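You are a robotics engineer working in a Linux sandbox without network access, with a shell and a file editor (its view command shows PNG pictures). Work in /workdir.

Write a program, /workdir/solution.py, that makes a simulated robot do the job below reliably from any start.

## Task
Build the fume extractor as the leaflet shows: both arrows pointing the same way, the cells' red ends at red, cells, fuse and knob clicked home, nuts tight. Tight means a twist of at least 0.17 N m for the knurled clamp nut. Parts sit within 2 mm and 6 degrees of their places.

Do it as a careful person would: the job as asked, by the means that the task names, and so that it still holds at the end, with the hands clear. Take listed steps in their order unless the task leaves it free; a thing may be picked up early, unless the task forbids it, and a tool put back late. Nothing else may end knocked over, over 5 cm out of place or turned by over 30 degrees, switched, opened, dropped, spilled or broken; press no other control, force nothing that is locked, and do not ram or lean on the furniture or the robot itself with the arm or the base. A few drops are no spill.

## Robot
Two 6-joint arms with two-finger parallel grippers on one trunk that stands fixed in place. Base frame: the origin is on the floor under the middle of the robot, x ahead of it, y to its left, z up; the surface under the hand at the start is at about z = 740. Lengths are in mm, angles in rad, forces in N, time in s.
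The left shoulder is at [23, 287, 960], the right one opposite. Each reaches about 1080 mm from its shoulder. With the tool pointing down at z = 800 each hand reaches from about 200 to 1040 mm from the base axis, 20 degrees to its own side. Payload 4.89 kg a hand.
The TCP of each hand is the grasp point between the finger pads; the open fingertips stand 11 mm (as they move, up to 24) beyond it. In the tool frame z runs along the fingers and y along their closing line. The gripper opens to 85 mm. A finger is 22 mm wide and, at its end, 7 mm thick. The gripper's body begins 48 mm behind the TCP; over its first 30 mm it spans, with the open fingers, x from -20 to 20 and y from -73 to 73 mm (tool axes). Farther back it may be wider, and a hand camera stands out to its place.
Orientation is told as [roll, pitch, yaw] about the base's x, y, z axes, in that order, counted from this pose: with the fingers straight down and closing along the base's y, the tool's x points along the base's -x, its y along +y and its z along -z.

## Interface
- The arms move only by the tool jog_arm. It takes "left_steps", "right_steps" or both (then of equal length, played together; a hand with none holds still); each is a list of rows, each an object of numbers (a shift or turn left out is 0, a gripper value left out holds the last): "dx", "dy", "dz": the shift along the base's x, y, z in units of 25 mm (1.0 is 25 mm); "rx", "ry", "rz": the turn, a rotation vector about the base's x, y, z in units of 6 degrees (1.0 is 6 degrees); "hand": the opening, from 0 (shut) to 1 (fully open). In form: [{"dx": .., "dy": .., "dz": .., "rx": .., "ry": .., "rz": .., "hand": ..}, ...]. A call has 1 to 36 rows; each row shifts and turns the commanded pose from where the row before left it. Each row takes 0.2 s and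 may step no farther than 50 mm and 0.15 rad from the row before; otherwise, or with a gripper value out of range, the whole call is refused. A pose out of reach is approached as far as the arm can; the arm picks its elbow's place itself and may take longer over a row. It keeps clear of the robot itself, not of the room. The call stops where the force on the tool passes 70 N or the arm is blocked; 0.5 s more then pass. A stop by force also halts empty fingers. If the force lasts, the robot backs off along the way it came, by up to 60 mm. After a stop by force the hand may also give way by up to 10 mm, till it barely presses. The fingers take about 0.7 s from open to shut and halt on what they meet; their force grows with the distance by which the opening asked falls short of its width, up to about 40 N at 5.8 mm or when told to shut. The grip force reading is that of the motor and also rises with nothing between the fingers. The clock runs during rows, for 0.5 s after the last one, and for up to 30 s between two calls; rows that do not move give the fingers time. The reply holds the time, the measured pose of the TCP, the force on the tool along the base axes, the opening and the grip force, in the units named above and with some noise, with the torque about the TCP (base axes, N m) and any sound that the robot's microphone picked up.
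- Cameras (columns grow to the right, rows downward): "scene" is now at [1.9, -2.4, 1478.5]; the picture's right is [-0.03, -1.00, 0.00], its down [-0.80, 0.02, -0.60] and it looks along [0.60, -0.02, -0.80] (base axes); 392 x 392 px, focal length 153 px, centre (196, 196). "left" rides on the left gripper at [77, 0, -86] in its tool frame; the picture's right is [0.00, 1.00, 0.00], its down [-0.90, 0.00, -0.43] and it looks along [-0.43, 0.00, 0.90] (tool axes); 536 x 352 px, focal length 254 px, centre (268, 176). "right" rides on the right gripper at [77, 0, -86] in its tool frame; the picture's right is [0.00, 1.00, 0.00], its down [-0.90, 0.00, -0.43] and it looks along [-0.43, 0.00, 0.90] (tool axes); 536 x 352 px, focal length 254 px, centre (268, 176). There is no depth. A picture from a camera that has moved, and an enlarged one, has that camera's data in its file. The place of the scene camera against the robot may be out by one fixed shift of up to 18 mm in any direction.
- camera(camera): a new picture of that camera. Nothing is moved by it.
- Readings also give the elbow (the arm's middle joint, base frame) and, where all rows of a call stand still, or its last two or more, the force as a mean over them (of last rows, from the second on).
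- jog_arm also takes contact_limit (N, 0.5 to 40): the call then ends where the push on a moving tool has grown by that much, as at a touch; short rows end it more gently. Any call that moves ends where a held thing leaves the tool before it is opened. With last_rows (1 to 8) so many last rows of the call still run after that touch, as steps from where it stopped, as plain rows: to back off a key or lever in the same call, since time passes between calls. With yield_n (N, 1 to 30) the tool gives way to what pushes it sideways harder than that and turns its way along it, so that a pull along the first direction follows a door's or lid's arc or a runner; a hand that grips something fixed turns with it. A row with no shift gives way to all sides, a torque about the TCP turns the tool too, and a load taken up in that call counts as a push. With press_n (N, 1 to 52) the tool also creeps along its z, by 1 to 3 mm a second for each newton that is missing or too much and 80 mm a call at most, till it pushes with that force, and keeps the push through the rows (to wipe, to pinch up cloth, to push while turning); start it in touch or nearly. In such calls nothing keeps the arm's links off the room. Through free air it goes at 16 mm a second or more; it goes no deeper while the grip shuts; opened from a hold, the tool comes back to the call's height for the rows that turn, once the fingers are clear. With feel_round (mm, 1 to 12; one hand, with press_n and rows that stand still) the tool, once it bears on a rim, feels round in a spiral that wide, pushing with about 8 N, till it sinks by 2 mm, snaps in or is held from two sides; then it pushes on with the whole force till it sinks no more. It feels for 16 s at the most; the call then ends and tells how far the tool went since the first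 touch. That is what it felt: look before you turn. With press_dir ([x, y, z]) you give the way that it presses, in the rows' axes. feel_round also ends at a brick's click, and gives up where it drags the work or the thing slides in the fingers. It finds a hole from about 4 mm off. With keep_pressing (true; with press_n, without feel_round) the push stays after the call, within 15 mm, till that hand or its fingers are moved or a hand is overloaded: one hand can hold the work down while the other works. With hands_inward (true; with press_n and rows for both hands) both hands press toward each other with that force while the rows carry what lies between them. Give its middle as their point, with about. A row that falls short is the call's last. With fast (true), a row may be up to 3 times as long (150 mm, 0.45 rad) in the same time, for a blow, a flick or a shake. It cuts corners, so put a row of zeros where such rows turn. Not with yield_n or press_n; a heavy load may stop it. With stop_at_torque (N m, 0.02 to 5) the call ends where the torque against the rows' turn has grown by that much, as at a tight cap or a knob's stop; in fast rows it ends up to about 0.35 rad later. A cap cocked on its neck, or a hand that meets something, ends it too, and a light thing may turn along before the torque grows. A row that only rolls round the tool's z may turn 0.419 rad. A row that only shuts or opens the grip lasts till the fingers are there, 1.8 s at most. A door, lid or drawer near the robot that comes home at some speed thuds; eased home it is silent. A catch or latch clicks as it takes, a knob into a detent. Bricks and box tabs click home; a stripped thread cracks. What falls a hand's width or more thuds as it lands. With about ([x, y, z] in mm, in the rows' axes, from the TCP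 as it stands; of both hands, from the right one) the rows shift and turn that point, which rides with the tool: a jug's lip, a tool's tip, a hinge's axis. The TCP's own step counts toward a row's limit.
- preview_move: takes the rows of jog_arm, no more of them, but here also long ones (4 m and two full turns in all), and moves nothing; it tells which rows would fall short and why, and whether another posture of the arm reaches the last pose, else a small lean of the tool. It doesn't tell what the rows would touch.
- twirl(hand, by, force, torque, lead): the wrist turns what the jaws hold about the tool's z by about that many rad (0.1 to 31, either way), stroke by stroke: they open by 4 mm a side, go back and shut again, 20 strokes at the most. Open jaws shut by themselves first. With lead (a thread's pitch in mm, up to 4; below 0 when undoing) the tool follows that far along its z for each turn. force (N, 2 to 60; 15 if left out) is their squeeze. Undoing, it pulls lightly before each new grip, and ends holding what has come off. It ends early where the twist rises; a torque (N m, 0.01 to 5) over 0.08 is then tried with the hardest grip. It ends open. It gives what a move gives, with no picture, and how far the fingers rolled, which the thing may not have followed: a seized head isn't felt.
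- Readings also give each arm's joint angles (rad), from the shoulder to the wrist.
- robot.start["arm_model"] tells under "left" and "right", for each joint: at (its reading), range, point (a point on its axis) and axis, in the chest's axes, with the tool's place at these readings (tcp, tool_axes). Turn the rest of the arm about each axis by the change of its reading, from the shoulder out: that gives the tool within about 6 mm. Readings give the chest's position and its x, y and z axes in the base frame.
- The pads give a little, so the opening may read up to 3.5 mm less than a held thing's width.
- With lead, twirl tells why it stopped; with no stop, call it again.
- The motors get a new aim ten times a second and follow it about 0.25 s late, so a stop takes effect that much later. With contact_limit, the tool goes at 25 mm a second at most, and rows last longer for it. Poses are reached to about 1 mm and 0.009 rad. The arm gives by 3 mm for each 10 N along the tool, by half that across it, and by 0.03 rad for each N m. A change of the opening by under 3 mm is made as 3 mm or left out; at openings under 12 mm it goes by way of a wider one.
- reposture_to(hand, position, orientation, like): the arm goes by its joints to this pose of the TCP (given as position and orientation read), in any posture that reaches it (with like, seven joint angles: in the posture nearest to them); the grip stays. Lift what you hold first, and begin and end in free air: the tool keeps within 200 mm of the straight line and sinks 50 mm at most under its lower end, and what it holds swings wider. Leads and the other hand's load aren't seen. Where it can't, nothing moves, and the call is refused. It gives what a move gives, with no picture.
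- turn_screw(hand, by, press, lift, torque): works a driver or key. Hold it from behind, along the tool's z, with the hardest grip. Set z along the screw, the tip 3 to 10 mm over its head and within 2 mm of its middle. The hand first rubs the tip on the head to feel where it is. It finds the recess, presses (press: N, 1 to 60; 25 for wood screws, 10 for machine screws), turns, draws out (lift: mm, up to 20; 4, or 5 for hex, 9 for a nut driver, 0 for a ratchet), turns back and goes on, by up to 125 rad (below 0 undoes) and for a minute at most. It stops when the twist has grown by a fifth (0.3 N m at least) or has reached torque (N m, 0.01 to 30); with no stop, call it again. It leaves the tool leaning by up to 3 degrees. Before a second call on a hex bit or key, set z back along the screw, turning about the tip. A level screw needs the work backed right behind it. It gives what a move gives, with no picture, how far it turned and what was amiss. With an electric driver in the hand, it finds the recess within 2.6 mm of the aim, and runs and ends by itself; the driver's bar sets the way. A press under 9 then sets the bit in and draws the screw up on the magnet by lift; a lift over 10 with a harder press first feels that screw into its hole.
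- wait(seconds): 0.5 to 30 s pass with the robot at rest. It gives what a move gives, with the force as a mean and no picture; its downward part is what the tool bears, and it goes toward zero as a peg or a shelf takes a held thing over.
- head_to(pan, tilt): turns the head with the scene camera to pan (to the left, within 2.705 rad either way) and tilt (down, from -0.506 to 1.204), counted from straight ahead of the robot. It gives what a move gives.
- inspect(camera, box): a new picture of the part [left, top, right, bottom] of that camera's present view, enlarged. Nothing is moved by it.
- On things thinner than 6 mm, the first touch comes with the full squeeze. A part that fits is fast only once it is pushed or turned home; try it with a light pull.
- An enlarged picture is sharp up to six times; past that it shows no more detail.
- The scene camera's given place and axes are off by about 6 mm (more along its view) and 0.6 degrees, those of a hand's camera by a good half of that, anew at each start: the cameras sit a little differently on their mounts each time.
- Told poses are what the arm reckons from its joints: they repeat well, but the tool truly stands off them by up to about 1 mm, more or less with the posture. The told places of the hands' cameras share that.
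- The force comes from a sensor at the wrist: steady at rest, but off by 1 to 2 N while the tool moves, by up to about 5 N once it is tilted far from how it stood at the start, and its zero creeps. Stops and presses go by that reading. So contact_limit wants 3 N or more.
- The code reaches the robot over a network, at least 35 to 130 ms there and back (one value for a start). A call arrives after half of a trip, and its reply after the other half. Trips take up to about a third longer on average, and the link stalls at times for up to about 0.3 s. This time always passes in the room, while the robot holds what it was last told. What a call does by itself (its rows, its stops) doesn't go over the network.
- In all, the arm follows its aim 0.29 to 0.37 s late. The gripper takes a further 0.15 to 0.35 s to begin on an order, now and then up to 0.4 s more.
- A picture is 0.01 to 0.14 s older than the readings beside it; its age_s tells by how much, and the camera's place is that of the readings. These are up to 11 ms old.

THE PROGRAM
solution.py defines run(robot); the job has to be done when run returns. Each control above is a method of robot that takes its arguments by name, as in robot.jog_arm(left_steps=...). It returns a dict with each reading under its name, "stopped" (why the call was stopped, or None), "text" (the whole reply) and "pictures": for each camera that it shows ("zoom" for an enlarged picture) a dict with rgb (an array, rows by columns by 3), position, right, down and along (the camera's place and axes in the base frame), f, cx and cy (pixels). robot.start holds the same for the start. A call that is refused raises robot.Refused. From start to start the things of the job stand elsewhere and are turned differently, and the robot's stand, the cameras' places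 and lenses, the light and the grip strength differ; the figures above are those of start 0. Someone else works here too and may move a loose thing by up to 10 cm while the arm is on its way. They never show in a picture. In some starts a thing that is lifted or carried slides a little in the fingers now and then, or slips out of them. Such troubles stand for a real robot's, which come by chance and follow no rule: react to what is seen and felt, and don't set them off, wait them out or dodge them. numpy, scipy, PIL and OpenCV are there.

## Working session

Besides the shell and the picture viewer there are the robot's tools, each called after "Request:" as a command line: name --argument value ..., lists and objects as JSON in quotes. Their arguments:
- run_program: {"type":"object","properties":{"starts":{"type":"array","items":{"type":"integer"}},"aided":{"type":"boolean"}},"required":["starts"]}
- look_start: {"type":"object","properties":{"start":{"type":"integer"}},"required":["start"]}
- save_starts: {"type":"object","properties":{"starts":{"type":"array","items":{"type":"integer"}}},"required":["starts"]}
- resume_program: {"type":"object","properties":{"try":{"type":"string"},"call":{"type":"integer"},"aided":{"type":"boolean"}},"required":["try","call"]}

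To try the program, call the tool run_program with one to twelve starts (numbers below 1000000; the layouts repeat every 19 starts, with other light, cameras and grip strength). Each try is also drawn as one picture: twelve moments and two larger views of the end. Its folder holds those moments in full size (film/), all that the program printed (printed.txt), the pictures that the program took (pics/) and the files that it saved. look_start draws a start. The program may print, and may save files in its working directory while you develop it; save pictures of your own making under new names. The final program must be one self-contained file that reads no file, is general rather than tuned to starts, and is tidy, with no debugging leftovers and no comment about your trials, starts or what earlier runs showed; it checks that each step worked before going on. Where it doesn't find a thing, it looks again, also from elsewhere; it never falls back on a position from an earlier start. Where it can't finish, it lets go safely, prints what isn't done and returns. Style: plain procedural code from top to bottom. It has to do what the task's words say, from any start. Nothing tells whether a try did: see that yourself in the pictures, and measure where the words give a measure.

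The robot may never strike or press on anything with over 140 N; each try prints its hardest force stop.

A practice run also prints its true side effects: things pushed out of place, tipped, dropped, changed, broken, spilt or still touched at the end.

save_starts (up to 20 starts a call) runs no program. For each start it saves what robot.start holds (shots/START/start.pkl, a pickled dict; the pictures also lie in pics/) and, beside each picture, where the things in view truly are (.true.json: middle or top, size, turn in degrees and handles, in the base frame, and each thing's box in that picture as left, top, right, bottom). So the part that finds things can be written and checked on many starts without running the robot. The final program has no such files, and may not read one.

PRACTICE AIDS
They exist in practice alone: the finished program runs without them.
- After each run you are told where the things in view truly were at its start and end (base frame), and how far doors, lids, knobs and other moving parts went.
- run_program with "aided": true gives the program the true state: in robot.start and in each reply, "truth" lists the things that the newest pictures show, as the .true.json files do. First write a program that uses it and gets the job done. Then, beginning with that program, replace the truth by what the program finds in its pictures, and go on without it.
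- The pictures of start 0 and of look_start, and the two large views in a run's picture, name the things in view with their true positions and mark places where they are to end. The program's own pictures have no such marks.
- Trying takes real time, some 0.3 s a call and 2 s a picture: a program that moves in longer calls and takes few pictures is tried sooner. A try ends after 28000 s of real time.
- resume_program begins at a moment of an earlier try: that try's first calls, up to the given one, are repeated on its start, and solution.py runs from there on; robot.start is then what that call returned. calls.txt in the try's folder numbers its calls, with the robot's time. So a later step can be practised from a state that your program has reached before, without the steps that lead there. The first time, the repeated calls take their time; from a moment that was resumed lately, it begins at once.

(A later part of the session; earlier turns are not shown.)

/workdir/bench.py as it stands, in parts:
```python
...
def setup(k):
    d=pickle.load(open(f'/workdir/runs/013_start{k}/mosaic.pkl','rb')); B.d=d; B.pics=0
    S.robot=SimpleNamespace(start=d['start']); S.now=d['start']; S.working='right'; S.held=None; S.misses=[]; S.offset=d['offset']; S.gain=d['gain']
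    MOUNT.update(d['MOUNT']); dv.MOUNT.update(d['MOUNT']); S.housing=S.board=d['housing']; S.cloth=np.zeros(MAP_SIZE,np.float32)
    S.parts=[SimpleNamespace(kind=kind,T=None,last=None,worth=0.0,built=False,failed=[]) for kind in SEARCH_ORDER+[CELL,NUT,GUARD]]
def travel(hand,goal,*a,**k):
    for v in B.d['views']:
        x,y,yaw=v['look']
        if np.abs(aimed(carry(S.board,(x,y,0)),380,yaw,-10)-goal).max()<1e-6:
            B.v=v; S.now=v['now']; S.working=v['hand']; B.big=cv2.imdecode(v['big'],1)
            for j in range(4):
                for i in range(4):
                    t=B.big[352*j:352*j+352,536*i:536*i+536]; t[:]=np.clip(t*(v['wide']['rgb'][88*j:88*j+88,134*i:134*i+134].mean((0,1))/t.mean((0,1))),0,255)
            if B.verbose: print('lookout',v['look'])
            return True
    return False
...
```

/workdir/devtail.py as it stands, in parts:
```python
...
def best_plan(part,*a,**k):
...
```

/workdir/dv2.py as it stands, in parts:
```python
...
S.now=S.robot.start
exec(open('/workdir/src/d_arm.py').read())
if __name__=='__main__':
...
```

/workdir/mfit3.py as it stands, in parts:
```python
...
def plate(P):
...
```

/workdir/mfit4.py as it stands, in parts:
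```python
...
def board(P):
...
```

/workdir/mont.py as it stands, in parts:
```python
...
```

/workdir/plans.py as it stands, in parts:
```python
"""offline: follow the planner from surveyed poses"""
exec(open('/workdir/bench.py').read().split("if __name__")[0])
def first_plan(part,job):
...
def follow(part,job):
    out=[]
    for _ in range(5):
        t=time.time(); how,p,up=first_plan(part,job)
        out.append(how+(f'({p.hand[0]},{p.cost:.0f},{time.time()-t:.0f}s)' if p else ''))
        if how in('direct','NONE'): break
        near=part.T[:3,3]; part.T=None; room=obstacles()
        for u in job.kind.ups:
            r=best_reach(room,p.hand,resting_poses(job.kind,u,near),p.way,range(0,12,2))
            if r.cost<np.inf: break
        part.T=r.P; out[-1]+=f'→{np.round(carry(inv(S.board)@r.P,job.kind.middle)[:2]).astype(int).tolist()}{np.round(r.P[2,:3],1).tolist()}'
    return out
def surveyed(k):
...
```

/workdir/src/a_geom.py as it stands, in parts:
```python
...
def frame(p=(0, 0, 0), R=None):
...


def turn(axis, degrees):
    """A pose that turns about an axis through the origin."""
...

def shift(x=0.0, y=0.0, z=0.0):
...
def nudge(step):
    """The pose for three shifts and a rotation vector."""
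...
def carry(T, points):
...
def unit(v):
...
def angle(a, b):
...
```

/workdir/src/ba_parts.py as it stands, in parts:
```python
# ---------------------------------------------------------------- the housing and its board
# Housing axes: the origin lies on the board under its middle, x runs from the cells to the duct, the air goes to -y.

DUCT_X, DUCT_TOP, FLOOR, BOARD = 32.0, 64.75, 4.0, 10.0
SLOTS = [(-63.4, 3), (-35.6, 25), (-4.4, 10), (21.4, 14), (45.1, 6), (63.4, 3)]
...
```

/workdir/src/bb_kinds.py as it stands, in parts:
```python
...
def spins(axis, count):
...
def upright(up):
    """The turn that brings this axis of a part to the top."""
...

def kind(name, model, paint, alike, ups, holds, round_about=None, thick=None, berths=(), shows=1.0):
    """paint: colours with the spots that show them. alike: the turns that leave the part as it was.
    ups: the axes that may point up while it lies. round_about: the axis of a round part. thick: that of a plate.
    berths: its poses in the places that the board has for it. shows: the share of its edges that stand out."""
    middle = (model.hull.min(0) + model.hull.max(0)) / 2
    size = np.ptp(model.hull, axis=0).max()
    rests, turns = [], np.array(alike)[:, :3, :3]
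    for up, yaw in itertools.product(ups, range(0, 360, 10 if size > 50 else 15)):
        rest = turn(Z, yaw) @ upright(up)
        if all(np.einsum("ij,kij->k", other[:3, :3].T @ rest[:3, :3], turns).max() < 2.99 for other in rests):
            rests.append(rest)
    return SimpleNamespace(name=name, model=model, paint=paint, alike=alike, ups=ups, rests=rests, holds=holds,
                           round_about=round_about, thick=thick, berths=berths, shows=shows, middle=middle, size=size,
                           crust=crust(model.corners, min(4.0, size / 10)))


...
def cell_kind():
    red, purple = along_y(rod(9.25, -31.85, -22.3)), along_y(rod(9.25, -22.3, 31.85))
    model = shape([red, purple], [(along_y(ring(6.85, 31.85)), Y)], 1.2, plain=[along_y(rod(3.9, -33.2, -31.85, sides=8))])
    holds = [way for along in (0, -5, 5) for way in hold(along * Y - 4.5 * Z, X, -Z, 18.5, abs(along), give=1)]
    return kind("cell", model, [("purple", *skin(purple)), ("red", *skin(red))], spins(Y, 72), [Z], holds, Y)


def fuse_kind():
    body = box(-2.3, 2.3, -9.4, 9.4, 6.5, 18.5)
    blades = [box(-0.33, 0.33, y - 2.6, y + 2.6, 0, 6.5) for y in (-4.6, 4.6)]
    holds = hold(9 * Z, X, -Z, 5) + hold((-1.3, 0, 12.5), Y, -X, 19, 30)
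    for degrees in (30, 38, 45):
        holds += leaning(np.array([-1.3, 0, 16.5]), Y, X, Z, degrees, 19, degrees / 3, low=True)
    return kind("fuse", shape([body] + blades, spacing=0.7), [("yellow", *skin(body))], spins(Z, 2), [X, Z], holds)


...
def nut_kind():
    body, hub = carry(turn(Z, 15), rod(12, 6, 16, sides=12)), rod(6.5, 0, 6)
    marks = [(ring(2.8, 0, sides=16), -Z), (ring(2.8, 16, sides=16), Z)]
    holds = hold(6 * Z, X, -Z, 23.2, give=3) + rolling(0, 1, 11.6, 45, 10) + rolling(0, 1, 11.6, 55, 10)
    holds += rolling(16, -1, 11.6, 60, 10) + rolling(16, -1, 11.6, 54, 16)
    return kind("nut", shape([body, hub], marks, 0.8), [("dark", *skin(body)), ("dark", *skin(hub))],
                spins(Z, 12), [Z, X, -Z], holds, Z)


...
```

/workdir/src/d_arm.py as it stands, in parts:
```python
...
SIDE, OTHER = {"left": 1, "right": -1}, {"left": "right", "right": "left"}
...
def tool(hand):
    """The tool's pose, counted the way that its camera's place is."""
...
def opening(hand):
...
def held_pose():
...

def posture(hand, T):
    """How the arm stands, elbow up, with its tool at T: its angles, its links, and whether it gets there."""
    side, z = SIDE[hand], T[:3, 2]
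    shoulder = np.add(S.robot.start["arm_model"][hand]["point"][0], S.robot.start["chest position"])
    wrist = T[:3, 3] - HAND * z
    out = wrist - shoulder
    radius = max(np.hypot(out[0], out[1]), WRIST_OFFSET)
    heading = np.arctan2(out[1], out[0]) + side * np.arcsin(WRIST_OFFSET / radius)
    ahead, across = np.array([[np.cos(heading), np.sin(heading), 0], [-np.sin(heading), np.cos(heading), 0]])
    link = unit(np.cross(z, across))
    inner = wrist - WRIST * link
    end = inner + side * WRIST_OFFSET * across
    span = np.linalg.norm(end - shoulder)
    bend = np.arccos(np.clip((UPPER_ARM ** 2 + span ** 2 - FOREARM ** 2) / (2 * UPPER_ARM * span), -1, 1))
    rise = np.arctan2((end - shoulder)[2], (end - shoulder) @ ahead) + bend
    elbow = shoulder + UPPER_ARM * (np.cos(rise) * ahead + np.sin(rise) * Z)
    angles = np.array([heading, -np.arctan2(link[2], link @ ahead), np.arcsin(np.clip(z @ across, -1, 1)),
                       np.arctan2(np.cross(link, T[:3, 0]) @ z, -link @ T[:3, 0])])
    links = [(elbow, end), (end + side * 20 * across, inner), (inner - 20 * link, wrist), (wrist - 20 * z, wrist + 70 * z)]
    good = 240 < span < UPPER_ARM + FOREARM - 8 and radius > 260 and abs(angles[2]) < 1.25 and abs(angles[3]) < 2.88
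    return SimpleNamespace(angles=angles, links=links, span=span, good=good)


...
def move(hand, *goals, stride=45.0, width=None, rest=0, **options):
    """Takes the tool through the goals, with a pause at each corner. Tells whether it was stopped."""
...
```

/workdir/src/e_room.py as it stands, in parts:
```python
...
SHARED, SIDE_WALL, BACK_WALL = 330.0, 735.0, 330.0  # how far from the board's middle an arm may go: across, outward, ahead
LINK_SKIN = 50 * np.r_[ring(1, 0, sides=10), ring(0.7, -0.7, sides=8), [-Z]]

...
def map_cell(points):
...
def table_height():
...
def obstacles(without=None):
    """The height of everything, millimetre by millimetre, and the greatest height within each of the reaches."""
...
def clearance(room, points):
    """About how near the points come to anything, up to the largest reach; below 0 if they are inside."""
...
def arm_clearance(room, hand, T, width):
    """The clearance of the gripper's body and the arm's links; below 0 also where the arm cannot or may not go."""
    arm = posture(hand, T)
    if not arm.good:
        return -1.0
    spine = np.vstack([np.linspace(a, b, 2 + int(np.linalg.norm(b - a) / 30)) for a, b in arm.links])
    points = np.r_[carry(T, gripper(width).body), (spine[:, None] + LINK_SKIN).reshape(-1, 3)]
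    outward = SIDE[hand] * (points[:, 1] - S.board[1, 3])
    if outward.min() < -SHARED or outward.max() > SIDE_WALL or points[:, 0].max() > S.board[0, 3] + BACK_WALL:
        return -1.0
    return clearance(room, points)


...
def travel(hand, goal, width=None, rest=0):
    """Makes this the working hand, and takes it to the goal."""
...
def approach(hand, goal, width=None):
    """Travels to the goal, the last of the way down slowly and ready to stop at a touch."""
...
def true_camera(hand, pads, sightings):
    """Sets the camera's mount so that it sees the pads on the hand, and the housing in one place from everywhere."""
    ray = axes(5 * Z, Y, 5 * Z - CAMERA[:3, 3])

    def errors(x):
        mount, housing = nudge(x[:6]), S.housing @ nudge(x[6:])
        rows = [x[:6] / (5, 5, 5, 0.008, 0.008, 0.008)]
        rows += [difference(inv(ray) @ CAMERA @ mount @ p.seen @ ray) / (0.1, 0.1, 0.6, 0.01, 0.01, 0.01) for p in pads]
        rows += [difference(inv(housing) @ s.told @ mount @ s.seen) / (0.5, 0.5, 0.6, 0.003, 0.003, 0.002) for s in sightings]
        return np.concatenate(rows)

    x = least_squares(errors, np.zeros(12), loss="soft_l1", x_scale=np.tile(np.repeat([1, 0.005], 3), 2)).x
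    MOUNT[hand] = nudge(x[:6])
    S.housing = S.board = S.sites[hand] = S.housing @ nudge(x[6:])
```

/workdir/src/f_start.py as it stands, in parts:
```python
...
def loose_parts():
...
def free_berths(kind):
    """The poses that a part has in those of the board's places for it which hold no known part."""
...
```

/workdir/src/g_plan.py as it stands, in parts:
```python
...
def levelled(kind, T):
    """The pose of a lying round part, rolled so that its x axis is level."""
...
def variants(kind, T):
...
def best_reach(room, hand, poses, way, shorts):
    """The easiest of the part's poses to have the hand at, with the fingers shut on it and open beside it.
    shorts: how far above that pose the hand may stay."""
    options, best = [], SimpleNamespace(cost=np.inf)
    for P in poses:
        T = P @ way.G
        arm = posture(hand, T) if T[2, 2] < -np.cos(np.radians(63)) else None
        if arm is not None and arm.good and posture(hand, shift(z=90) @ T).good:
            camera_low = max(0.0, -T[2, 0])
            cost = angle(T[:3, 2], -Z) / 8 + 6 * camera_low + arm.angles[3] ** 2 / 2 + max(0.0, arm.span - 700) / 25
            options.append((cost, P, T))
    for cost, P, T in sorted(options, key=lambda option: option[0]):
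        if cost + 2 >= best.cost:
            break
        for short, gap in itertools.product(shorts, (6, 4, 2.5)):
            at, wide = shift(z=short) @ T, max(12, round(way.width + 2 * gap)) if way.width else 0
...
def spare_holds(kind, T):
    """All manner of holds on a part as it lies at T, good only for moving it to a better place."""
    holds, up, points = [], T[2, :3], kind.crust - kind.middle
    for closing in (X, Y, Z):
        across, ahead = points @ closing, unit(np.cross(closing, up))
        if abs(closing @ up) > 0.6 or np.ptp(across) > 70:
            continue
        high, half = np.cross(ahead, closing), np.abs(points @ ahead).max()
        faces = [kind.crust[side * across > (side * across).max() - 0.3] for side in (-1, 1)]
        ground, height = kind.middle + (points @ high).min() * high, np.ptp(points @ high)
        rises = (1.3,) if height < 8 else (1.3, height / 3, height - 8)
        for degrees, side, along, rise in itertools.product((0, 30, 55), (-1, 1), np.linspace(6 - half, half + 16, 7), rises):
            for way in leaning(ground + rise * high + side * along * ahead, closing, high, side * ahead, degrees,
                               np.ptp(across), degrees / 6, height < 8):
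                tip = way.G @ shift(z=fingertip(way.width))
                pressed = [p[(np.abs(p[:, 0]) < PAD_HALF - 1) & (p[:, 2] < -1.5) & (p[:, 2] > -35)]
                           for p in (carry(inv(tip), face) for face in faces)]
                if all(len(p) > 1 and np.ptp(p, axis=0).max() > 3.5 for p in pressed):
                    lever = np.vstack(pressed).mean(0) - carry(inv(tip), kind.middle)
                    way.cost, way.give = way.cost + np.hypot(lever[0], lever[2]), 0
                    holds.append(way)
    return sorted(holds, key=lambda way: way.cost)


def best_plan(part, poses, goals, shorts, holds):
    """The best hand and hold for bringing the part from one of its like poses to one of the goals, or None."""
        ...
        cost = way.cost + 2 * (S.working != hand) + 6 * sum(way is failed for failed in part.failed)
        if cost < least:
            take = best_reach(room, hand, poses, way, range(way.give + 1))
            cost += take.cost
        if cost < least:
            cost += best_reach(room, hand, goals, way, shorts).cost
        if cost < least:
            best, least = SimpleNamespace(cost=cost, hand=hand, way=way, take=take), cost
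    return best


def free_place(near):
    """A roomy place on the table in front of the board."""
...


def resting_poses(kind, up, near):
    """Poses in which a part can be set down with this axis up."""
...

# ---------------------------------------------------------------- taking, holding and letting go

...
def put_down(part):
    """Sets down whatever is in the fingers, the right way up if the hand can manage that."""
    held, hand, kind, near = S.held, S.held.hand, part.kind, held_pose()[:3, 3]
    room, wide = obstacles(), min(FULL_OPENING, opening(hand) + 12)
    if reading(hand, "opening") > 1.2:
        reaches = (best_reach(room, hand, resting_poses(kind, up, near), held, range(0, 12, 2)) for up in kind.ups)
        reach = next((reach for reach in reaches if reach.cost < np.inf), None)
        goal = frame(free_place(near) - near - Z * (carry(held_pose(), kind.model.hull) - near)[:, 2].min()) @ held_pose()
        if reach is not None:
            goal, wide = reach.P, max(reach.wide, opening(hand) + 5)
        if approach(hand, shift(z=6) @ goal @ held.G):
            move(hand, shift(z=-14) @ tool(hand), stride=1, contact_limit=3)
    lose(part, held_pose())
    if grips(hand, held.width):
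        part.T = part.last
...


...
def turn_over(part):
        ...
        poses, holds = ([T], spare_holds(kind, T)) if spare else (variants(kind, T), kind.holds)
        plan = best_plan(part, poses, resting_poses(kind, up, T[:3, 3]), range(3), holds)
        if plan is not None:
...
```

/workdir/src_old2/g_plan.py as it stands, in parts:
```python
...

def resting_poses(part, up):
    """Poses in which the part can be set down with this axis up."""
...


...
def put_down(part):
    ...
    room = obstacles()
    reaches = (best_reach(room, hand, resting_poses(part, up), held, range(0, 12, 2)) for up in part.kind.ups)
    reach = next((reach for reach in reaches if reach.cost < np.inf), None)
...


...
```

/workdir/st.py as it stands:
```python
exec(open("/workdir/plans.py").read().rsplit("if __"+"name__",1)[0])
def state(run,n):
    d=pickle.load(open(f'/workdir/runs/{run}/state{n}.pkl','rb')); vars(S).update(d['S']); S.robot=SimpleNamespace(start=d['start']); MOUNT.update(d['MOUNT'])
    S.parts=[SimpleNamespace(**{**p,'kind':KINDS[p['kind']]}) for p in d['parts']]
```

Request:
resume_program --try "015_start0" --call 117

```text
start 0: the program ran to its end; ended at 193 s after 14 calls; force stops 0; side effects: fx nut0 is still touched; picture: runs/016_start0/film.png
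truly, at the start (base frame, mm): wire guard middle [543.0, 105.0, 780.0], turned 0.0 degrees; dust filter middle [645.0, 105.0, 780.0], turned 0.0 degrees; pleated filter middle [735.0, 105.0, 780.0], turned 0.0 degrees; carbon filter middle [499.0, 105.0, 780.0], turned 0.0 degrees; fan insert middle [752.0, 209.0, 752.0], turned -99.0 degrees; wire guard middle [689.0, 105.0, 780.0], turned 0.0 degrees; duct cover middle [665.0, -228.0, 770.0], turned -84.0 degrees; lithium cell middle [585.0, -215.0, 763.0], turned -90.0 degrees; knurled clamp nut middle [458.0, -212.0, 751.0], turned -76.0 degrees; lithium cell middle [545.0, -215.0, 763.0], turned -90.0 degrees; knurled clamp nut middle [411.0, -266.0, 748.0], turned 175.0 degrees; flat fuse middle [499.0, -95.0, 761.0], turned -90.0 degrees; speed control knob middle [450.0, -111.0, 748.0], turned -102.0 degrees; extractor housing middle [623.0, -55.0, 787.0], turned -90.0 degrees; yellow towel middle [611.0, 331.0, 762.0], its own corners [[663.0, 442.0, 747.0], [567.0, 430.0, 741.0], [550.0, 373.0, 749.0], [689.0, 239.0, 741.0]], 20% lying open; extractor kit board middle [621.0, -55.0, 752.0], turned -90.0 degrees
truly, at the end (base frame, mm): wire guard middle [543.0, 105.0, 780.0], turned 0.0 degrees; dust filter middle [645.0, 105.0, 780.0], turned 0.0 degrees; pleated filter middle [735.0, 105.0, 780.0], turned 0.0 degrees; carbon filter middle [499.0, 105.0, 780.0], turned 0.0 degrees; fan insert middle [752.0, 209.0, 752.0], turned -99.0 degrees; wire guard middle [689.0, 105.0, 780.0], turned 0.0 degrees; duct cover middle [655.0, -55.0, 829.0], turned 90.0 degrees; lithium cell middle [585.0, -215.0, 763.0], turned -90.0 degrees; knurled clamp nut middle [427.0, -192.0, 777.0], turned -116.0 degrees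; lithium cell middle [545.0, -215.0, 763.0], turned -90.0 degrees; flat fuse middle [499.0, -95.0, 761.0], turned -90.0 degrees; speed control knob middle [450.0, -111.0, 748.0], turned -102.0 degrees; extractor housing middle [623.0, -55.0, 787.0], turned -90.0 degrees; extractor kit board middle [621.0, -55.0, 752.0], turned -90.0 degrees; teal t-shirt middle [568.0, -629.0, 786.0], its own corners (two of the hem, then the upper outer ends) [[469.0, -586.0, 742.0], [501.0, -605.0, 741.0], [471.0, -669.0, 770.0], [471.0, -654.0, 744.0]], the middle of its top edge [626.0, -650.0, 818.0], 12% lying open

right_position [460.5, -455.6, 1155.0]
right_orientation [0.002, -0.607, 1.181]
right_contact_force [-1.4, 0.9, -1.7]
right_ft_torque [0.03, -0.22, -0.13]
right_opening 85.0
right_grip_force 0.2
right_joint angles [-0.794, -0.304, 0.0, 1.836, 1.264, 1.019, -2.053]
right_elbow [-24.0, -324.0, 1365.9]
['stopped', 'text', 'time', 'left_position', 'left_orientation', 'left_contact_force', 'left_ft_torque', 'left_opening', 'left_grip_force', 'left_joint angles', 'left_elbow', 'left hand out of reach, approached as far as the arm can', 'right_position', 'right_orientation', 'right_contact_force', 'right_ft_torque', 'right_opening', 'right_grip_force', 'right_joint angles', 'right_elbow', "left joints allow a turn about the tool's z of", 'chest position', 'chest axes', 'head pan, tilt', 'pictures', 'arm_model']
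[{'dx': -1}] left hand would fall short: row 1 (row 1: the arm would meet the other arm; short by 25.0 mm and 0.0 rad; no clear posture reaches the last pose from here; it does with the tool turned by [-0.192, 0.157, -0.087] rad about the base axes)
[{'dx': 1}] every row is in reach
[{'dy': 1}] every row is in reach
[{'dy': -1}] left hand would fall short: row 1 (row 1: the arm would meet the other arm; short by 25.0 mm and 0.0 rad; no clear posture reaches the last pose from here; it does with the tool turned by [-0.192, 0.157, -0.087] rad about the base axes)
[{'dz': 1}] every row is in reach
[{'dz': -1}] left hand would fall short: row 1 (row 1: the arm would meet the other arm; short by 25.0 mm and 0.0 rad; no clear posture reaches the last pose from here; it does with the tool turned by [-0.192, 0.157, -0.087] rad about the base axes)
[{'dz': 4}] every row is in reach
[{'rz': 2}] left hand would fall short: row 1 (row 1: the arm would meet the other arm; short by 0.0 mm and 0.209 rad; another posture of the arm reaches the last pose)
[{'rz': -2}] every row is in reach
[460.5, -455.6, 1155.0]
[{'dx': -1}] left hand would fall short: row 1 (row 1: the arm would meet the other arm; short by 25.0 mm and 0.0 rad; no clear posture reaches the last pose from here; it does with the tool turned by [-0.192, 0.157, -0.087] rad about the base axes)
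[{'dy': -1}] left hand would fall short: row 1 (row 1: the arm would meet the other arm; short by 25.0 mm and 0.0 rad; no clear posture reaches the last pose from here; it does with the tool turned by [-0.192, 0.157, -0.087] rad about the base axes)
[{'dz': 1}] every row is in reach
[{'rz': -2}] every row is in reach
```

```bash
cd /workdir && head -9 runs/016_start0/printed.txt; ls runs/016_start0/film | head -3; python3 mont.py /tmp/a.png 2 0.9 runs/016_start0/film/00* runs/016_start0/film/11*; python3 -c "
from PIL import Image; print(Image.open('/tmp/a.png').size)"
```

```text
left_position [412.2, -198.1, 798.0]
left_orientation [0.55, -0.344, -0.705]
left_contact_force [-0.6, -0.4, -0.8]
left_ft_torque [0.1, -0.11, -0.02]
left_opening 22.4
left_grip_force 39.6
left_joint angles [1.065, 0.812, 0.0, 1.522, 2.438, 2.203, 0.424]
left_elbow [203.0, 146.8, 1253.1]
right_position [460.5, -455.6, 1155.0]
00_0s.png
01_12s.png
02_33s.png
(1152, 360)
```

View /tmp/a.png

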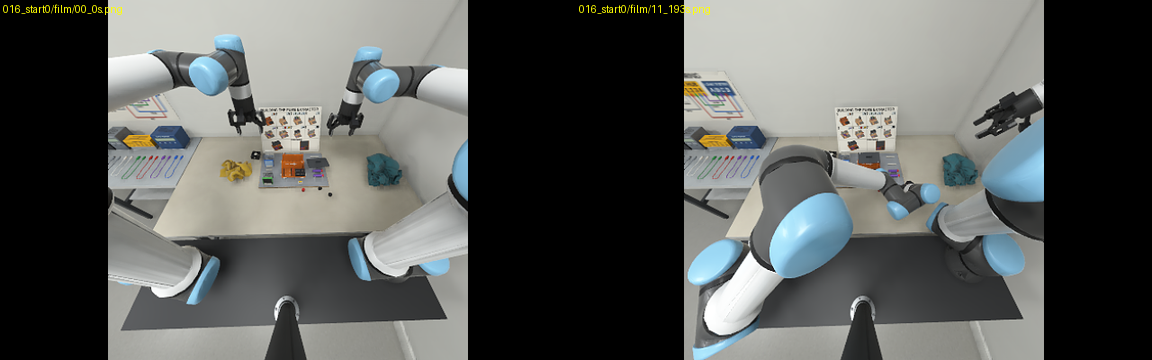

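```bash
cd /workdir && python3 - <<'E'
def sub(f,a,b):
    s=open(f).read(); assert s.count(a)==1,(f,a,s.count(a)); open(f,'w').write(s.replace(a,b))
sub('src/e_room.py','''    S.housing = S.board = S.sites[hand] = S.housing @ nudge(x[6:])''','''    S.housing = S.sites[hand] = S.housing @ nudge(x[6:])
    S.board = S.housing @ shift(z=-FEET)''')
sub('src/ba_parts.py','''# Housing axes: the origin lies on the board under its middle, x runs from the cells to the duct, the air goes to -y.

DUCT_X, DUCT_TOP, FLOOR, BOARD = 32.0, 64.75, 4.0, 10.0''','''# Housing axes: the origin lies under its middle, x runs from the cells to the duct, the air goes to -y.
# The board's axes are the same, lower by the housing's feet.

DUCT_X, DUCT_TOP, FLOOR, FEET, BOARD = 32.0, 64.75, 4.0, 0.9, 10.0''')
sub('src/d_arm.py','''def posture(hand, T):
    """How the arm stands, elbow up, with its tool at T: its angles, its links, and whether it gets there."""
    side, z = SIDE[hand], T[:3, 2]
    shoulder = np.add(S.robot.start["arm_model"][hand]["point"][0], S.robot.start["chest position"])
''','''def shoulder_of(hand):
    return np.add(S.robot.start["arm_model"][hand]["point"][0], S.robot.start["chest position"])


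def posture(hand, T):
    """How the arm stands, elbow up, with its tool at T: its angles, its links, and whether it gets there."""
    side, z, shoulder = SIDE[hand], T[:3, 2], shoulder_of(hand)
''')
sub('src/e_room.py','''        return -1.0
    return clearance(room, points)
''','''        return -1.0
    return min(clearance(room, points), np.linalg.norm((points - shoulder_of(OTHER[hand]))[:, :2], axis=1).min() - SHOULDER)
''')
sub('src/e_room.py','''LINK_SKIN =''','''SHOULDER = 275.0  # how near it may come to the other arm's first axis
LINK_SKIN =''')
sub('src/g_plan.py','posture(hand, shift(z=90) @ T).good','posture(hand, shift(z=70) @ T).good')
sub('src/g_plan.py','''        reaches = (best_reach(room, hand, resting_poses(kind, up, near), held, range(0, 12, 2)) for up in kind.ups)
        reach = next((reach for reach in reaches if reach.cost < np.inf), None)
        goal = frame(free_place(near) - near - Z * (carry(held_pose(), kind.model.hull) - near)[:, 2].min()) @ held_pose()
        if reach is not None:
            goal, wide = reach.P, max(reach.wide, opening(hand) + 5)
        if approach(hand, shift(z=6) @ goal @ held.G):
            move(hand, shift(z=-14) @ tool(hand), stride=1, contact_limit=3)
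''','''        for up in kind.ups:
            reach = best_reach(room, hand, resting_poses(kind, up, near), held, range(0, 12, 2))
            if reach.cost < np.inf and travel(hand, shift(z=40) @ reach.P @ held.G):
                wide = max(reach.wide, opening(hand) + 5)
                break
        else:
            travel(hand, frame(free_place(near) + 80 * Z - held_pose()[:3, 3]) @ tool(hand))
        points = carry(held_pose(), kind.crust)
        gap = (points[:, 2] - room[0][map_cell(points)]).min() if up is not Z or not kind.thick else 40
        if gap < 7 or not move(hand, shift(z=6 - gap) @ tool(hand), stride=5, rest=2, contact_limit=8):
            move(hand, shift(z=-14) @ tool(hand), stride=1, contact_limit=3)
''')
sub('src/bb_kinds.py','''def kind(name, model, paint, alike, ups, holds, round_about=None, thick=None, berths=(), shows=1.0):
    """paint: colours with the spots that show them. alike: the turns that leave the part as it was.
    ups: the axes that may point up while it lies. round_about: the axis of a round part. thick: that of a plate.
''','''def kind(name, model, paint, alike, ups, holds, round_about=None, thick=None, berths=(), shows=1.0, fallen=()):
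    """paint: colours with the spots that show them. alike: the turns that leave the part as it was.
    ups: the axes that may point up when it is set down, the best first. fallen: others that may after a fall.
    round_about: the axis of a round part. thick: that of a plate.
''')
sub('src/bb_kinds.py','itertools.product(ups, range(0, 360','itertools.product([*ups, *fallen], range(0, 360')
sub('src/bb_kinds.py','spins(Z, 2), [X, Z], holds)','spins(Z, 2), [X, Z], holds, fallen=[Y, -Z])')
sub('src/bb_kinds.py','spins(Z, 12), [Z, X, -Z], holds, Z)','spins(Z, 12), [Z, X, -Z], holds, Z, fallen=[unit((6, 0, 5.1))])')
sub('src/g_plan.py','(p[:, 2] < -1.5)','(p[:, 2] < -0.5)')
sub('bench.py',"S.housing=S.board=d['housing'];","S.housing=d['housing']; S.board=S.housing@shift(z=-FEET);")
sub('bench.py',"-goal).max()<1e-6","-goal).max()<1.5")
E
rm /tmp/surv*.pkl; (python3 plans.py 19 20 22 23 24 > /tmp/p1.txt 2>&1 & python3 plans.py 25 30 32 33 37 > /tmp/p2.txt 2>&1; wait); cat /tmp/p1.txt /tmp/p2.txt
```

```text
== 19 0
  fan             [129 265   3] [ 0. -1. -0.] over(l,29,1s)→[-260, 150][0.0, 0.0, 1.0] direct(l,5,0s)
  far nut         [-165 -156    1] [ 1.  -0.1  0. ] spare(l,9,6s)→[-260, -150][1.0, 0.0, 0.0] over(l,29,1s)→[-260, -150][0.0, 0.0, 1.0] direct(l,4,0s)
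== 20 1
  outlet guard    [-80 160  30] [ 0. -0.  1.] direct(l,31,0s)
  inner cell      [ -97 -167    9] [0. 0. 1.] spare(l,9,4s)→[-290, -50][0.0, 0.0, 1.0] direct(l,16,2s)
  fuse            [-198  -91   -7] [ 1.  -0.1  0. ] direct(l,36,0s)
== 22 3
  outlet guard    [-79 160  30] [-0. -0.  1.] direct(l,32,0s)
  fuse            [-149  -28    3] [ 1.  0. -0.] direct(l,43,0s)
== 23 4
  fuse            [-162  -42   -8] [ 1. -0. -0.] spare(l,10,1s)→[-260, -25][1.0, 0.0, 0.0] direct(l,35,0s)
  far nut         [-166 -144    1] [1.  0.1 0. ] spare(l,30,4s)→[-260, -150][0.0, 0.0, 1.0] direct(l,4,0s)
== 24 5
  outlet guard    [-80 160  30] [ 0. -0.  1.] direct(l,31,0s)
  outer cell      [ -99 -146    9] [-0. -0.  1.] spare(r,13,58s)→[-290, -150][0.2, 0.0, -1.0] direct(r,12,1s)
  fuse            [-188   -4   -8] [1. 0. 0.] direct(r,36,0s)
== 25 6
  fuse            [-210   34   -8] [ 1. -0. -0.] direct(l,34,0s)
== 30 11
  fan             [ 95 274   3] [ 0. -1. -0.] over(l,34,2s)→[-260, 150][0.0, 0.0, 1.0] direct(r,10,0s)
  pleated filter  [112 161  30] [0. 0. 1.] direct(l,32,0s)
  outlet guard    [-80 160  30] [0. 0. 1.] direct(r,32,0s)
  inlet guard     [ 66 161  30] [0. 0. 1.] direct(l,33,0s)
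  fuse            [-229  -22   -8] [ 1.  0. -0.] direct(r,36,0s)
  far nut         [-184 -136   -2] [ 0. -0. -1.] over(l,32,3s)→[-260, -125][-0.0, 1.0, 0.0] over(r,32,1s)→[-260, -125][0.0, 0.0, 1.0] direct(l,8,0s)
== 32 13
  fuse            [-210   37   -8] [ 1. -0. -0.] direct(l,37,0s)
== 33 14
  fuse            [-109  -60    4] [ 0.9 -0.2  0.3] NONE
== 37 18
```

```bash
cd /workdir && python3 - <<'E'
def sub(f,a,b):
    s=open(f).read(); assert s.count(a)==1,(f,a,s.count(a)); open(f,'w').write(s.replace(a,b))
sub('src/g_plan.py','''        if cost < least:
            take = best_reach(room, hand, poses, way, range(way.give + 1))
            cost += take.cost
        if cost < least:
            cost += best_reach(room, hand, goals, way, shorts).cost
        if cost < least:
            best, least = SimpleNamespace(cost=cost, hand=hand, way=way, take=take), cost
''','''        if cost + 7 < least:
            take = best_reach(room, hand, poses, way, range(way.give + 1))
            cost += take.cost
            if cost + 4 < least:
                cost += best_reach(room, hand, goals, way, shorts).cost
                if cost < least:
                    best, least = SimpleNamespace(cost=cost, hand=hand, way=way, take=take), cost
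''')
sub('src/bb_kinds.py','spins(Y, 72), [Z], holds, Y)','spins(Y, 36), [Z], holds, Y)')
E
cat > scatter.py <<'E'
exec(open('/workdir/st.py').read())
rng=np.random.default_rng(int(sys.argv[1])); n=int(sys.argv[2])
def drop(kind,part):
    room=obstacles(part)[0]
    while True:
        p=carry(S.board,(rng.uniform(-260,140),rng.uniform(-270,270),0)); p[2]=room[map_cell(p)]
        if p[2]>S.board[2,3]+1: continue
        up=kind.ups[rng.integers(len(kind.ups))]
        rest=turn(Z,rng.uniform(0,360))@upright(up)@frame(-kind.middle); T=frame(p-Z*carry(rest,kind.model.hull)[:,2].min())@rest
        pts=carry(T,kind.crust)
        if (pts[:,2]+0.2>room[map_cell(pts)]).all() and clearance(obstacles(part)[:], shift(z=0)[:3,3]+pts+Z*3)<3.0+1e9: 
            near=cv2.distanceTransform((room<p[2]+2).astype(np.uint8),cv2.DIST_L2,3)[map_cell(pts)].min()
            if near<15: return T,near
for name in sys.argv[3:]:
  kind=KINDS[name]; res=[]
  for i in range(n):
    k=rng.choice([19,20,22,23,24,25,30,32,33,37]); surveyed(k)
    job=next(j for j in STEPS if j.kind is kind)
    for j in STEPS:
        if j is job: break
        p=next(p for p in loose_parts() if p.kind is j.kind); p.T=S.housing@j.seat; p.built=True
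    part=next(p for p in loose_parts() if p.kind is kind); part.T,near=drop(kind,part)
    at=carry(inv(S.board)@part.T,kind.middle); up=part.T[2,:3]; o=follow(part,job); ok=o[-1].startswith('direct'); res.append(len(o) if ok else 0)
    if not ok or len(o)>3: print(name,k,np.round(at).astype(int),np.round(up,1),round(float(near)),' '.join(o),flush=True)
  print(name,np.bincount(res),flush=True)
E
(timeout 560 python3 scatter.py 1 25 fuse cell fan > /tmp/p1.txt 2>&1 & timeout 560 python3 scatter.py 2 25 nut knob cover > /tmp/p2.txt 2>&1; wait); cat /tmp/p1.txt /tmp/p2.txt
```

```text
fuse 20 [ -76 -236   -7] [1. 0. 0.] 3 NONE
fuse 20 [ 85 125   2] [1. 0. 0.] 6 spare(l,14,2s)→[-260, 125][1.0, 0.0, 0.0] over(l,36,1s)→[-260, 125][1.0, 0.0, 0.0] over(l,36,1s)→[-260, 125][1.0, 0.0, 0.0] over(l,36,1s)→[-260, 125][1.0, 0.0, 0.0] over(l,36,1s)→[-260, 125][1.0, 0.0, 0.0]
fuse 19 [-75 208   2] [1. 0. 0.] 14 spare(r,5,2s)→[-260, 150][1.0, 0.0, 0.0] over(l,36,1s)→[-260, 150][1.0, 0.0, 0.0] over(l,36,1s)→[-260, 150][1.0, 0.0, 0.0] over(l,36,1s)→[-260, 150][1.0, 0.0, 0.0] over(l,36,1s)→[-260, 150][1.0, 0.0, 0.0]
fuse [ 3 16  6]
cell [ 0 20  5]
fan [ 0 11 14]
nut 25 [-97   9  12] [1. 0. 0.] 4 over(l,25,1s)→[-260, 0][-0.0, 1.0, 0.0] over(r,22,2s)→[-260, 0][-0.0, 1.0, 0.0] over(r,29,1s)→[-260, 0][0.0, 0.0, 1.0] direct(l,6,0s)
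nut [ 0 11  4  9  1]
knob 37 [-103  123    8] [ 0.  0. -1.] 8 over(r,30,4s)→[-260, 125][-0.0, 1.0, 0.0] over(r,22,2s)→[-260, 125][-0.0, 1.0, 0.0] over(r,22,2s)→[-260, 125][-0.0, 1.0, 0.0] over(r,22,2s)→[-260, 125][-0.0, 1.0, 0.0] over(r,22,2s)→[-260, 125][-0.0, 1.0, 0.0]
knob 25 [-45 268  -2] [ 0.  0. -1.] 4 over(r,30,4s)→[-260, 150][-0.0, 1.0, 0.0] over(r,22,2s)→[-260, 150][-0.0, 1.0, 0.0] over(r,22,2s)→[-260, 150][-0.0, 1.0, 0.0] over(r,22,2s)→[-260, 150][-0.0, 1.0, 0.0] over(r,22,2s)→[-260, 150][-0.0, 1.0, 0.0]
knob 37 [ 23 125  10] [1. 0. 0.] 3 spare(l,10,5s)→[-260, 125][0.0, -1.0, 0.0] over(r,23,2s)→[-260, 125][-0.0, 1.0, 0.0] over(r,22,1s)→[-260, 125][-0.0, 1.0, 0.0] over(r,22,2s)→[-260, 125][-0.0, 1.0, 0.0] over(r,22,2s)→[-260, 125][-0.0, 1.0, 0.0]
knob 23 [  3 157  10] [1. 0. 0.] 1 NONE
knob 25 [-126  207   10] [1. 0. 0.] 14 spare(l,8,6s)→[-260, 150][0.0, -1.0, 0.0] over(r,22,1s)→[-260, 150][-0.0, 1.0, 0.0] over(r,22,2s)→[-260, 150][-0.0, 1.0, 0.0] over(r,22,2s)→[-260, 150][-0.0, 1.0, 0.0] over(r,22,2s)→[-260, 150][-0.0, 1.0, 0.0]
knob [ 5  6 14]
cover [ 0 25]
```

```bash
cd /workdir && cat > fmap.py <<'E'
exec(open('/workdir/st.py').read())
for k in sys.argv[2:]:
  surveyed(k); kind=KINDS[sys.argv[1]]; job=next(j for j in STEPS if j.kind is kind); print(k,S.board[:3,3].round())
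  for p in S.parts:
    if p.kind is not COVER: p.T=None
  part=next(p for p in S.parts if p.kind is kind); room=obstacles(part); _ob=obstacles; obstacles=lambda w=None:room
  for x,y in [(-230,-150),(-230,-50),(-230,50),(-230,150),(-290,-50),(-230,-250),(-100,-300),(0,-300),(100,-300),(-100,-380),(-200,260)]:
    out=''
    for yaw in range(0,360,30):
        rest=turn(Z,yaw)@upright(X)@frame(-kind.middle); T=frame(carry(S.board,(x,y,-BOARD))-Z*carry(rest,kind.model.hull)[:,2].min())@rest; part.T=T
        goals=variants(kind,S.housing@job.seat) if kind is FUSE else [frame(T[:3,3]*(1,1,0)+Z*table_height())@s for s in kind.alike]
        p=best_plan(part,variants(kind,levelled(kind,T)),goals,range(3),kind.holds)
        out+=f' {p.hand[0]}{p.cost:2.0f}' if p else ' ---'
    print(f'{x:5d}{y:5d}',out,flush=True)
  print('top points to',[np.round((turn(Z,yaw)@upright(X))[:2,2],1).tolist() for yaw in (0,90)])
  obstacles=_ob
E
(timeout 560 python3 fmap.py knob 19 24 30 23 > /tmp/p1.txt 2>&1 & timeout 560 python3 fmap.py fuse 19 24 30 23 > /tmp/p2.txt 2>&1; wait); paste /tmp/p1.txt /tmp/p2.txt | expand -t 66
```

```text
19 [623. -55. 750.]                                               19 [623. -55. 750.]
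 -230 -150  --- --- --- --- r31 r31 r31 r31 r31 r31 r30 l32        -230 -150  --- --- --- --- r34 r34 r34 r34 r34 r34 r35 l38
 -230  -50  r28 --- --- r29 r30 r30 r30 r30 r30 r30 r30 r29        -230  -50  r37 --- --- l36 r34 r34 r34 r34 r34 r34 r34 r35
 -230   50  r29 r29 r29 r30 r30 r30 r30 r30 r30 r30 r30 r30        -230   50  r37 r36 l36 r36 r35 r34 r34 r34 r34 r34 r34 r35
 -230  150  r30 r30 r30 r30 r30 r30 r30 r30 l32 l31 --- ---        -230  150  r36 r36 r36 l36 r35 r34 r34 r34 l36 l37 --- ---
 -290  -50  l31 --- --- --- r30 r30 r30 r30 r30 r30 r30 r29        -290  -50  l41 --- --- --- r34 r34 r34 r34 r34 r34 r34 r35
 -230 -250  --- --- --- --- r31 r31 r31 r31 r31 r30 r31 ---        -230 -250  --- --- --- --- r34 r34 r34 r34 r34 r34 r36 ---
 -100 -300  --- --- r29 r30 r30 r30 r30 r30 r30 r30 r29 r28        -100 -300  --- --- r35 r34 r34 r34 r34 r34 r34 r35 r36 r37
    0 -300  r28 r29 r29 r30 r30 r30 r30 r30 r31 r30 r29 r28           0 -300  r36 r37 r35 r34 r34 r34 r34 r34 r34 r35 r36 r37
  100 -300  r28 r29 r29 r30 r30 r32 --- --- r31 r30 r29 r29         100 -300  r36 r37 r35 r34 r34 r34 --- --- r34 r35 r36 r37
 -100 -380  --- --- r30 r30 r30 r30 r30 r30 r30 r29 r29 ---        -100 -380  --- --- r35 r34 r34 r34 r34 r34 r34 r35 r36 ---
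 -200  260  --- r30 r30 r30 r31 r30 r31 l32 l32 l32 --- ---        -200  260  --- r36 r36 l36 r35 r34 r35 l36 l36 l37 --- ---
top points to [[-1.0, 0.0], [-0.0, -1.0]]                         top points to [[-1.0, 0.0], [-0.0, -1.0]]
24 [ 623. -105.  750.]                                            24 [ 623. -105.  750.]
 -230 -150  --- --- --- --- r31 r31 r31 r31 r31 r30 r29 ---        -230 -150  --- --- --- --- r34 r34 r34 r34 r34 r34 r35 ---
 -230  -50  --- --- --- l36 r31 r30 r30 r30 r30 r30 r30 r29        -230  -50  --- --- --- l39 r34 r34 r34 r34 r34 r34 r35 r36
 -230   50  r29 r29 l33 r30 r30 r30 r30 r30 r30 r30 r30 r29        -230   50  r37 --- --- r35 r34 r34 r34 r34 r34 r34 r34 r35
 -230  150  r30 r30 r30 r30 r30 r30 r30 r30 l32 l31 l30 l30        -230  150  r36 r37 l37 r36 r35 r34 r34 r34 l37 l38 --- r35
 -290  -50  --- --- --- --- r30 r31 r30 r30 r30 r31 r30 r29        -290  -50  --- --- --- --- r34 r34 r34 r34 r34 r34 r34 r35
 -230 -250  --- --- --- r31 r31 r31 r31 r31 r31 r30 --- ---        -230 -250  --- --- --- r35 r34 r34 r34 r34 r34 r34 --- ---
 -100 -300  --- --- r30 r30 r30 r30 r30 r30 r30 r30 r29 ---        -100 -300  --- --- r35 r34 r34 r34 r34 r34 r34 r35 r36 ---
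    0 -300  r28 r29 r29 r30 r30 r30 r30 r30 r30 r30 r29 r28           0 -300  r37 r36 r35 r34 r34 r34 r34 r34 r34 r35 r36 r37
  100 -300  r28 r29 r29 r30 r30 --- --- --- r31 r30 r29 r28         100 -300  r37 r36 r35 r34 r34 r34 --- --- r34 r35 r36 r37
 -100 -380  --- r29 r30 r30 r30 r30 r30 r30 r30 r29 r29 ---        -100 -380  --- --- r34 r34 r34 r34 r34 r34 r34 r35 r37 ---
 -200  260  r31 r30 r30 r30 r31 r30 r30 l32 l32 l32 --- ---        -200  260  --- r37 r37 l36 r35 r34 r34 l36 l36 l37 --- ---
top points to [[-1.0, 0.0], [-0.0, -1.0]]                         top points to [[-1.0, 0.0], [-0.0, -1.0]]
30 [772. -55. 749.]                                               30 [772. -55. 749.]
 -230 -150  r28 r28 r29 r30 r30 r30 r30 r30 r30 r30 r29 r29        -230 -150  l39 l37 r36 r35 r34 r34 r34 r34 r34 r34 r35 r36
 -230  -50  r28 r28 r29 r29 r30 r30 r30 r30 r30 r30 r30 r29        -230  -50  r37 l37 r36 r35 r34 r34 r34 r34 r34 r34 r35 r36
 -230   50  r29 r29 r29 r30 r30 r30 r30 r31 r31 r30 r30 r29        -230   50  r37 l38 l37 r35 r34 r34 r34 r34 r34 r34 r35 r36
 -230  150  r30 r30 r30 r30 r30 r30 l32 l32 l32 l31 l31 r30        -230  150  r37 l38 l37 r36 r35 r34 r35 l36 l36 l37 l38 r35
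 -290  -50  r28 r28 r29 r29 r30 r30 r30 r30 r30 r30 r30 r29        -290  -50  r37 l37 l36 r35 r34 r34 r34 r34 r34 r34 r35 r36
 -230 -250  r28 r28 r29 r30 r30 r30 r30 r30 r30 r30 r29 r28        -230 -250  --- --- r35 r34 r34 r34 r34 r34 r34 r34 r35 r37
 -100 -300  r28 r29 r29 r30 r30 r30 r30 r30 r30 r30 r29 r28        -100 -300  r39 r37 r35 r34 r34 r34 r34 r34 r34 r35 r36 r37
    0 -300  r29 r29 r29 r30 r31 r33 --- r34 r31 r30 r29 r29           0 -300  r39 r37 r35 r34 r34 r36 r37 r37 r35 r35 r36 r37
  100 -300  r29 r29 r30 r31 r35 --- --- --- r35 r32 r30 r29         100 -300  r39 r37 r35 r35 r38 --- --- --- --- r36 r36 r37
 -100 -380  r28 r29 r30 r30 r30 r30 r30 r30 r30 r30 r29 r29        -100 -380  r38 r36 r35 r34 r34 r34 r34 r34 r34 r35 r36 r38
 -200  260  l30 l31 r31 r31 r31 l32 l32 l32 l32 l32 l31 l30        -200  260  r37 l39 l37 r36 r35 l36 l36 l36 l36 l37 l38 l38
top points to [[-1.0, 0.0], [-0.0, -1.0]]                         top points to [[-1.0, 0.0], [-0.0, -1.0]]
23 [722.  94. 749.]                                               23 [722.  94. 749.]
 -230 -150  r28 r28 r29 r29 r30 r30 r30 r29 r30 r30 r30 r29        -230 -150  r36 r36 r36 r35 r34 r34 r34 r34 r34 r34 r35 r36
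 -230  -50  r29 r29 r29 r29 r30 r30 r30 r31 r31 r30 r30 r29        -230  -50  r36 r36 r36 r36 r35 r34 r34 r34 r34 r34 r34 r35
 -230   50  r30 r30 r30 r30 r30 r30 l32 l32 l32 l32 r30 l30        -230   50  r36 r36 r36 l36 r35 r34 r35 l36 l36 r36 r34 r36
 -230  150  r32 r30 r30 r31 r31 r31 l32 l32 l32 l32 l31 ---        -230  150  --- r36 r36 l36 r35 r35 l36 l36 l36 l36 --- ---
 -290  -50  r29 r28 r28 r29 r30 r30 r30 r30 r30 r30 r30 r29        -290  -50  r36 r36 r36 r36 r35 r34 r34 r34 r34 r34 r34 r35
 -230 -250  r28 r28 r29 r30 r30 r30 r30 r30 r30 r30 r30 r29        -230 -250  r36 --- r36 r35 r34 r34 r34 r34 r34 r34 r35 r36
 -100 -300  r28 r28 r29 r30 r30 r30 r30 r30 r30 r30 r29 r29        -100 -300  r36 r36 r36 r35 r34 r34 r34 r34 r34 r34 r35 r36
    0 -300  r29 r29 r29 r30 r30 r32 --- r34 r31 r30 r29 r29           0 -300  r36 r36 r36 r35 r34 r35 r36 r36 r35 r34 r35 r36
  100 -300  r29 r29 r30 r30 r32 r36 --- --- r36 r32 r30 r29         100 -300  r36 r36 r36 r35 r36 --- --- --- --- r36 r35 r36
 -100 -380  r28 r28 r29 r30 r30 r30 r29 r30 r30 r30 r29 r29        -100 -380  r36 r36 r35 r34 r34 r34 r34 r34 r34 r35 r36 r36
 -200  260  --- l30 l31 l32 r32 l32 l32 l32 l32 l32 l31 ---        -200  260  --- r36 r36 r36 l36 l36 l36 l36 l36 l36 l37 ---
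top points to [[-1.0, 0.0], [-0.0, -1.0]]                         top points to [[-1.0, 0.0], [-0.0, -1.0]]
```

```bash
cd /workdir && python3 - <<'E'
def sub(f,a,b):
    s=open(f).read(); assert s.count(a)==1,(f,a,s.count(a)); open(f,'w').write(s.replace(a,b))
s=open('src/g_plan.py').read()
a=s.index('def free_place'); b=s.index('# ---------------------------------------------------------------- taking, holding')
s=s[:a]+'''def free_place(part):
    """A roomy place on the table in front of the board, in easy reach of both arms."""
    space = cv2.distanceTransform((obstacles(part)[0] < table_height() + 1).astype(np.uint8), cv2.DIST_L2, 3)
    places = carry(S.board, [(x, y, -BOARD) for x in (-230, -260, -290) for y in range(-200, 201, 25)])
    return max(places, key=lambda place: min(space[map_cell(place)], 75) - 0.1 * np.linalg.norm(place[:2] - (480, 0)))


def resting_poses(part, up):
    """Poses in which a part can be set down with this axis up. On its side, its top is to point away from the robot."""
    kind = part.kind
    if kind.thick and up is Z:
        return [T for berth in free_berths(kind) for T in variants(kind, berth)]
    rest = upright(up) @ frame(-kind.middle)
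    place = frame(free_place(part) - Z * carry(rest, kind.model.hull)[:, 2].min())
    yaws = (0,) if up is kind.round_about else range(120, 241, 30) if up is X else range(0, 360, 30)
    return [T for yaw in yaws for T in variants(kind, place @ turn(Z, yaw) @ rest)]


'''+s[b:]
open('src/g_plan.py','w').write(s)
sub('src/g_plan.py','resting_poses(kind, up, near), held','resting_poses(part, up), held')
sub('src/g_plan.py','free_place(near) + 80','free_place(part) + 80')
sub('src/g_plan.py','held, hand, kind, near = S.held, S.held.hand, part.kind, held_pose()[:3, 3]','held, hand, kind = S.held, S.held.hand, part.kind')
sub('src/g_plan.py','resting_poses(kind, up, T[:3, 3])','resting_poses(part, up)')
sub('plans.py','resting_poses(kind, up, T[:3, 3])','resting_poses(part, up)')
sub('plans.py','resting_poses(job.kind,u,near)','resting_poses(part,u)')
E
python3 - <<'E'
exec(open('/workdir/st.py').read())
state('015_start14',8); S.board=S.board@shift(z=-FEET)
part=[p for p in S.parts if p.kind is FUSE][0]
for yaw in range(0,360,2):
    R=turn(Z,yaw)@upright(X)
    if angle(R[:3,2],part.T[:3,2])<1.5: break
for dx,dy in ((0,0),(0.5,0),(0,0.5),(-0.5,0),(0,-0.5)):
    part.T=frame(carry(S.board,(-109.41+dx,-60.79+dy,2.2)))@R@frame(-FUSE.middle); print(yaw,follow(part,STEPS[8]))
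E
```

```text
132 ['NONE']
132 ['NONE']
132 ['NONE']
132 ['NONE']
132 ['NONE']
```

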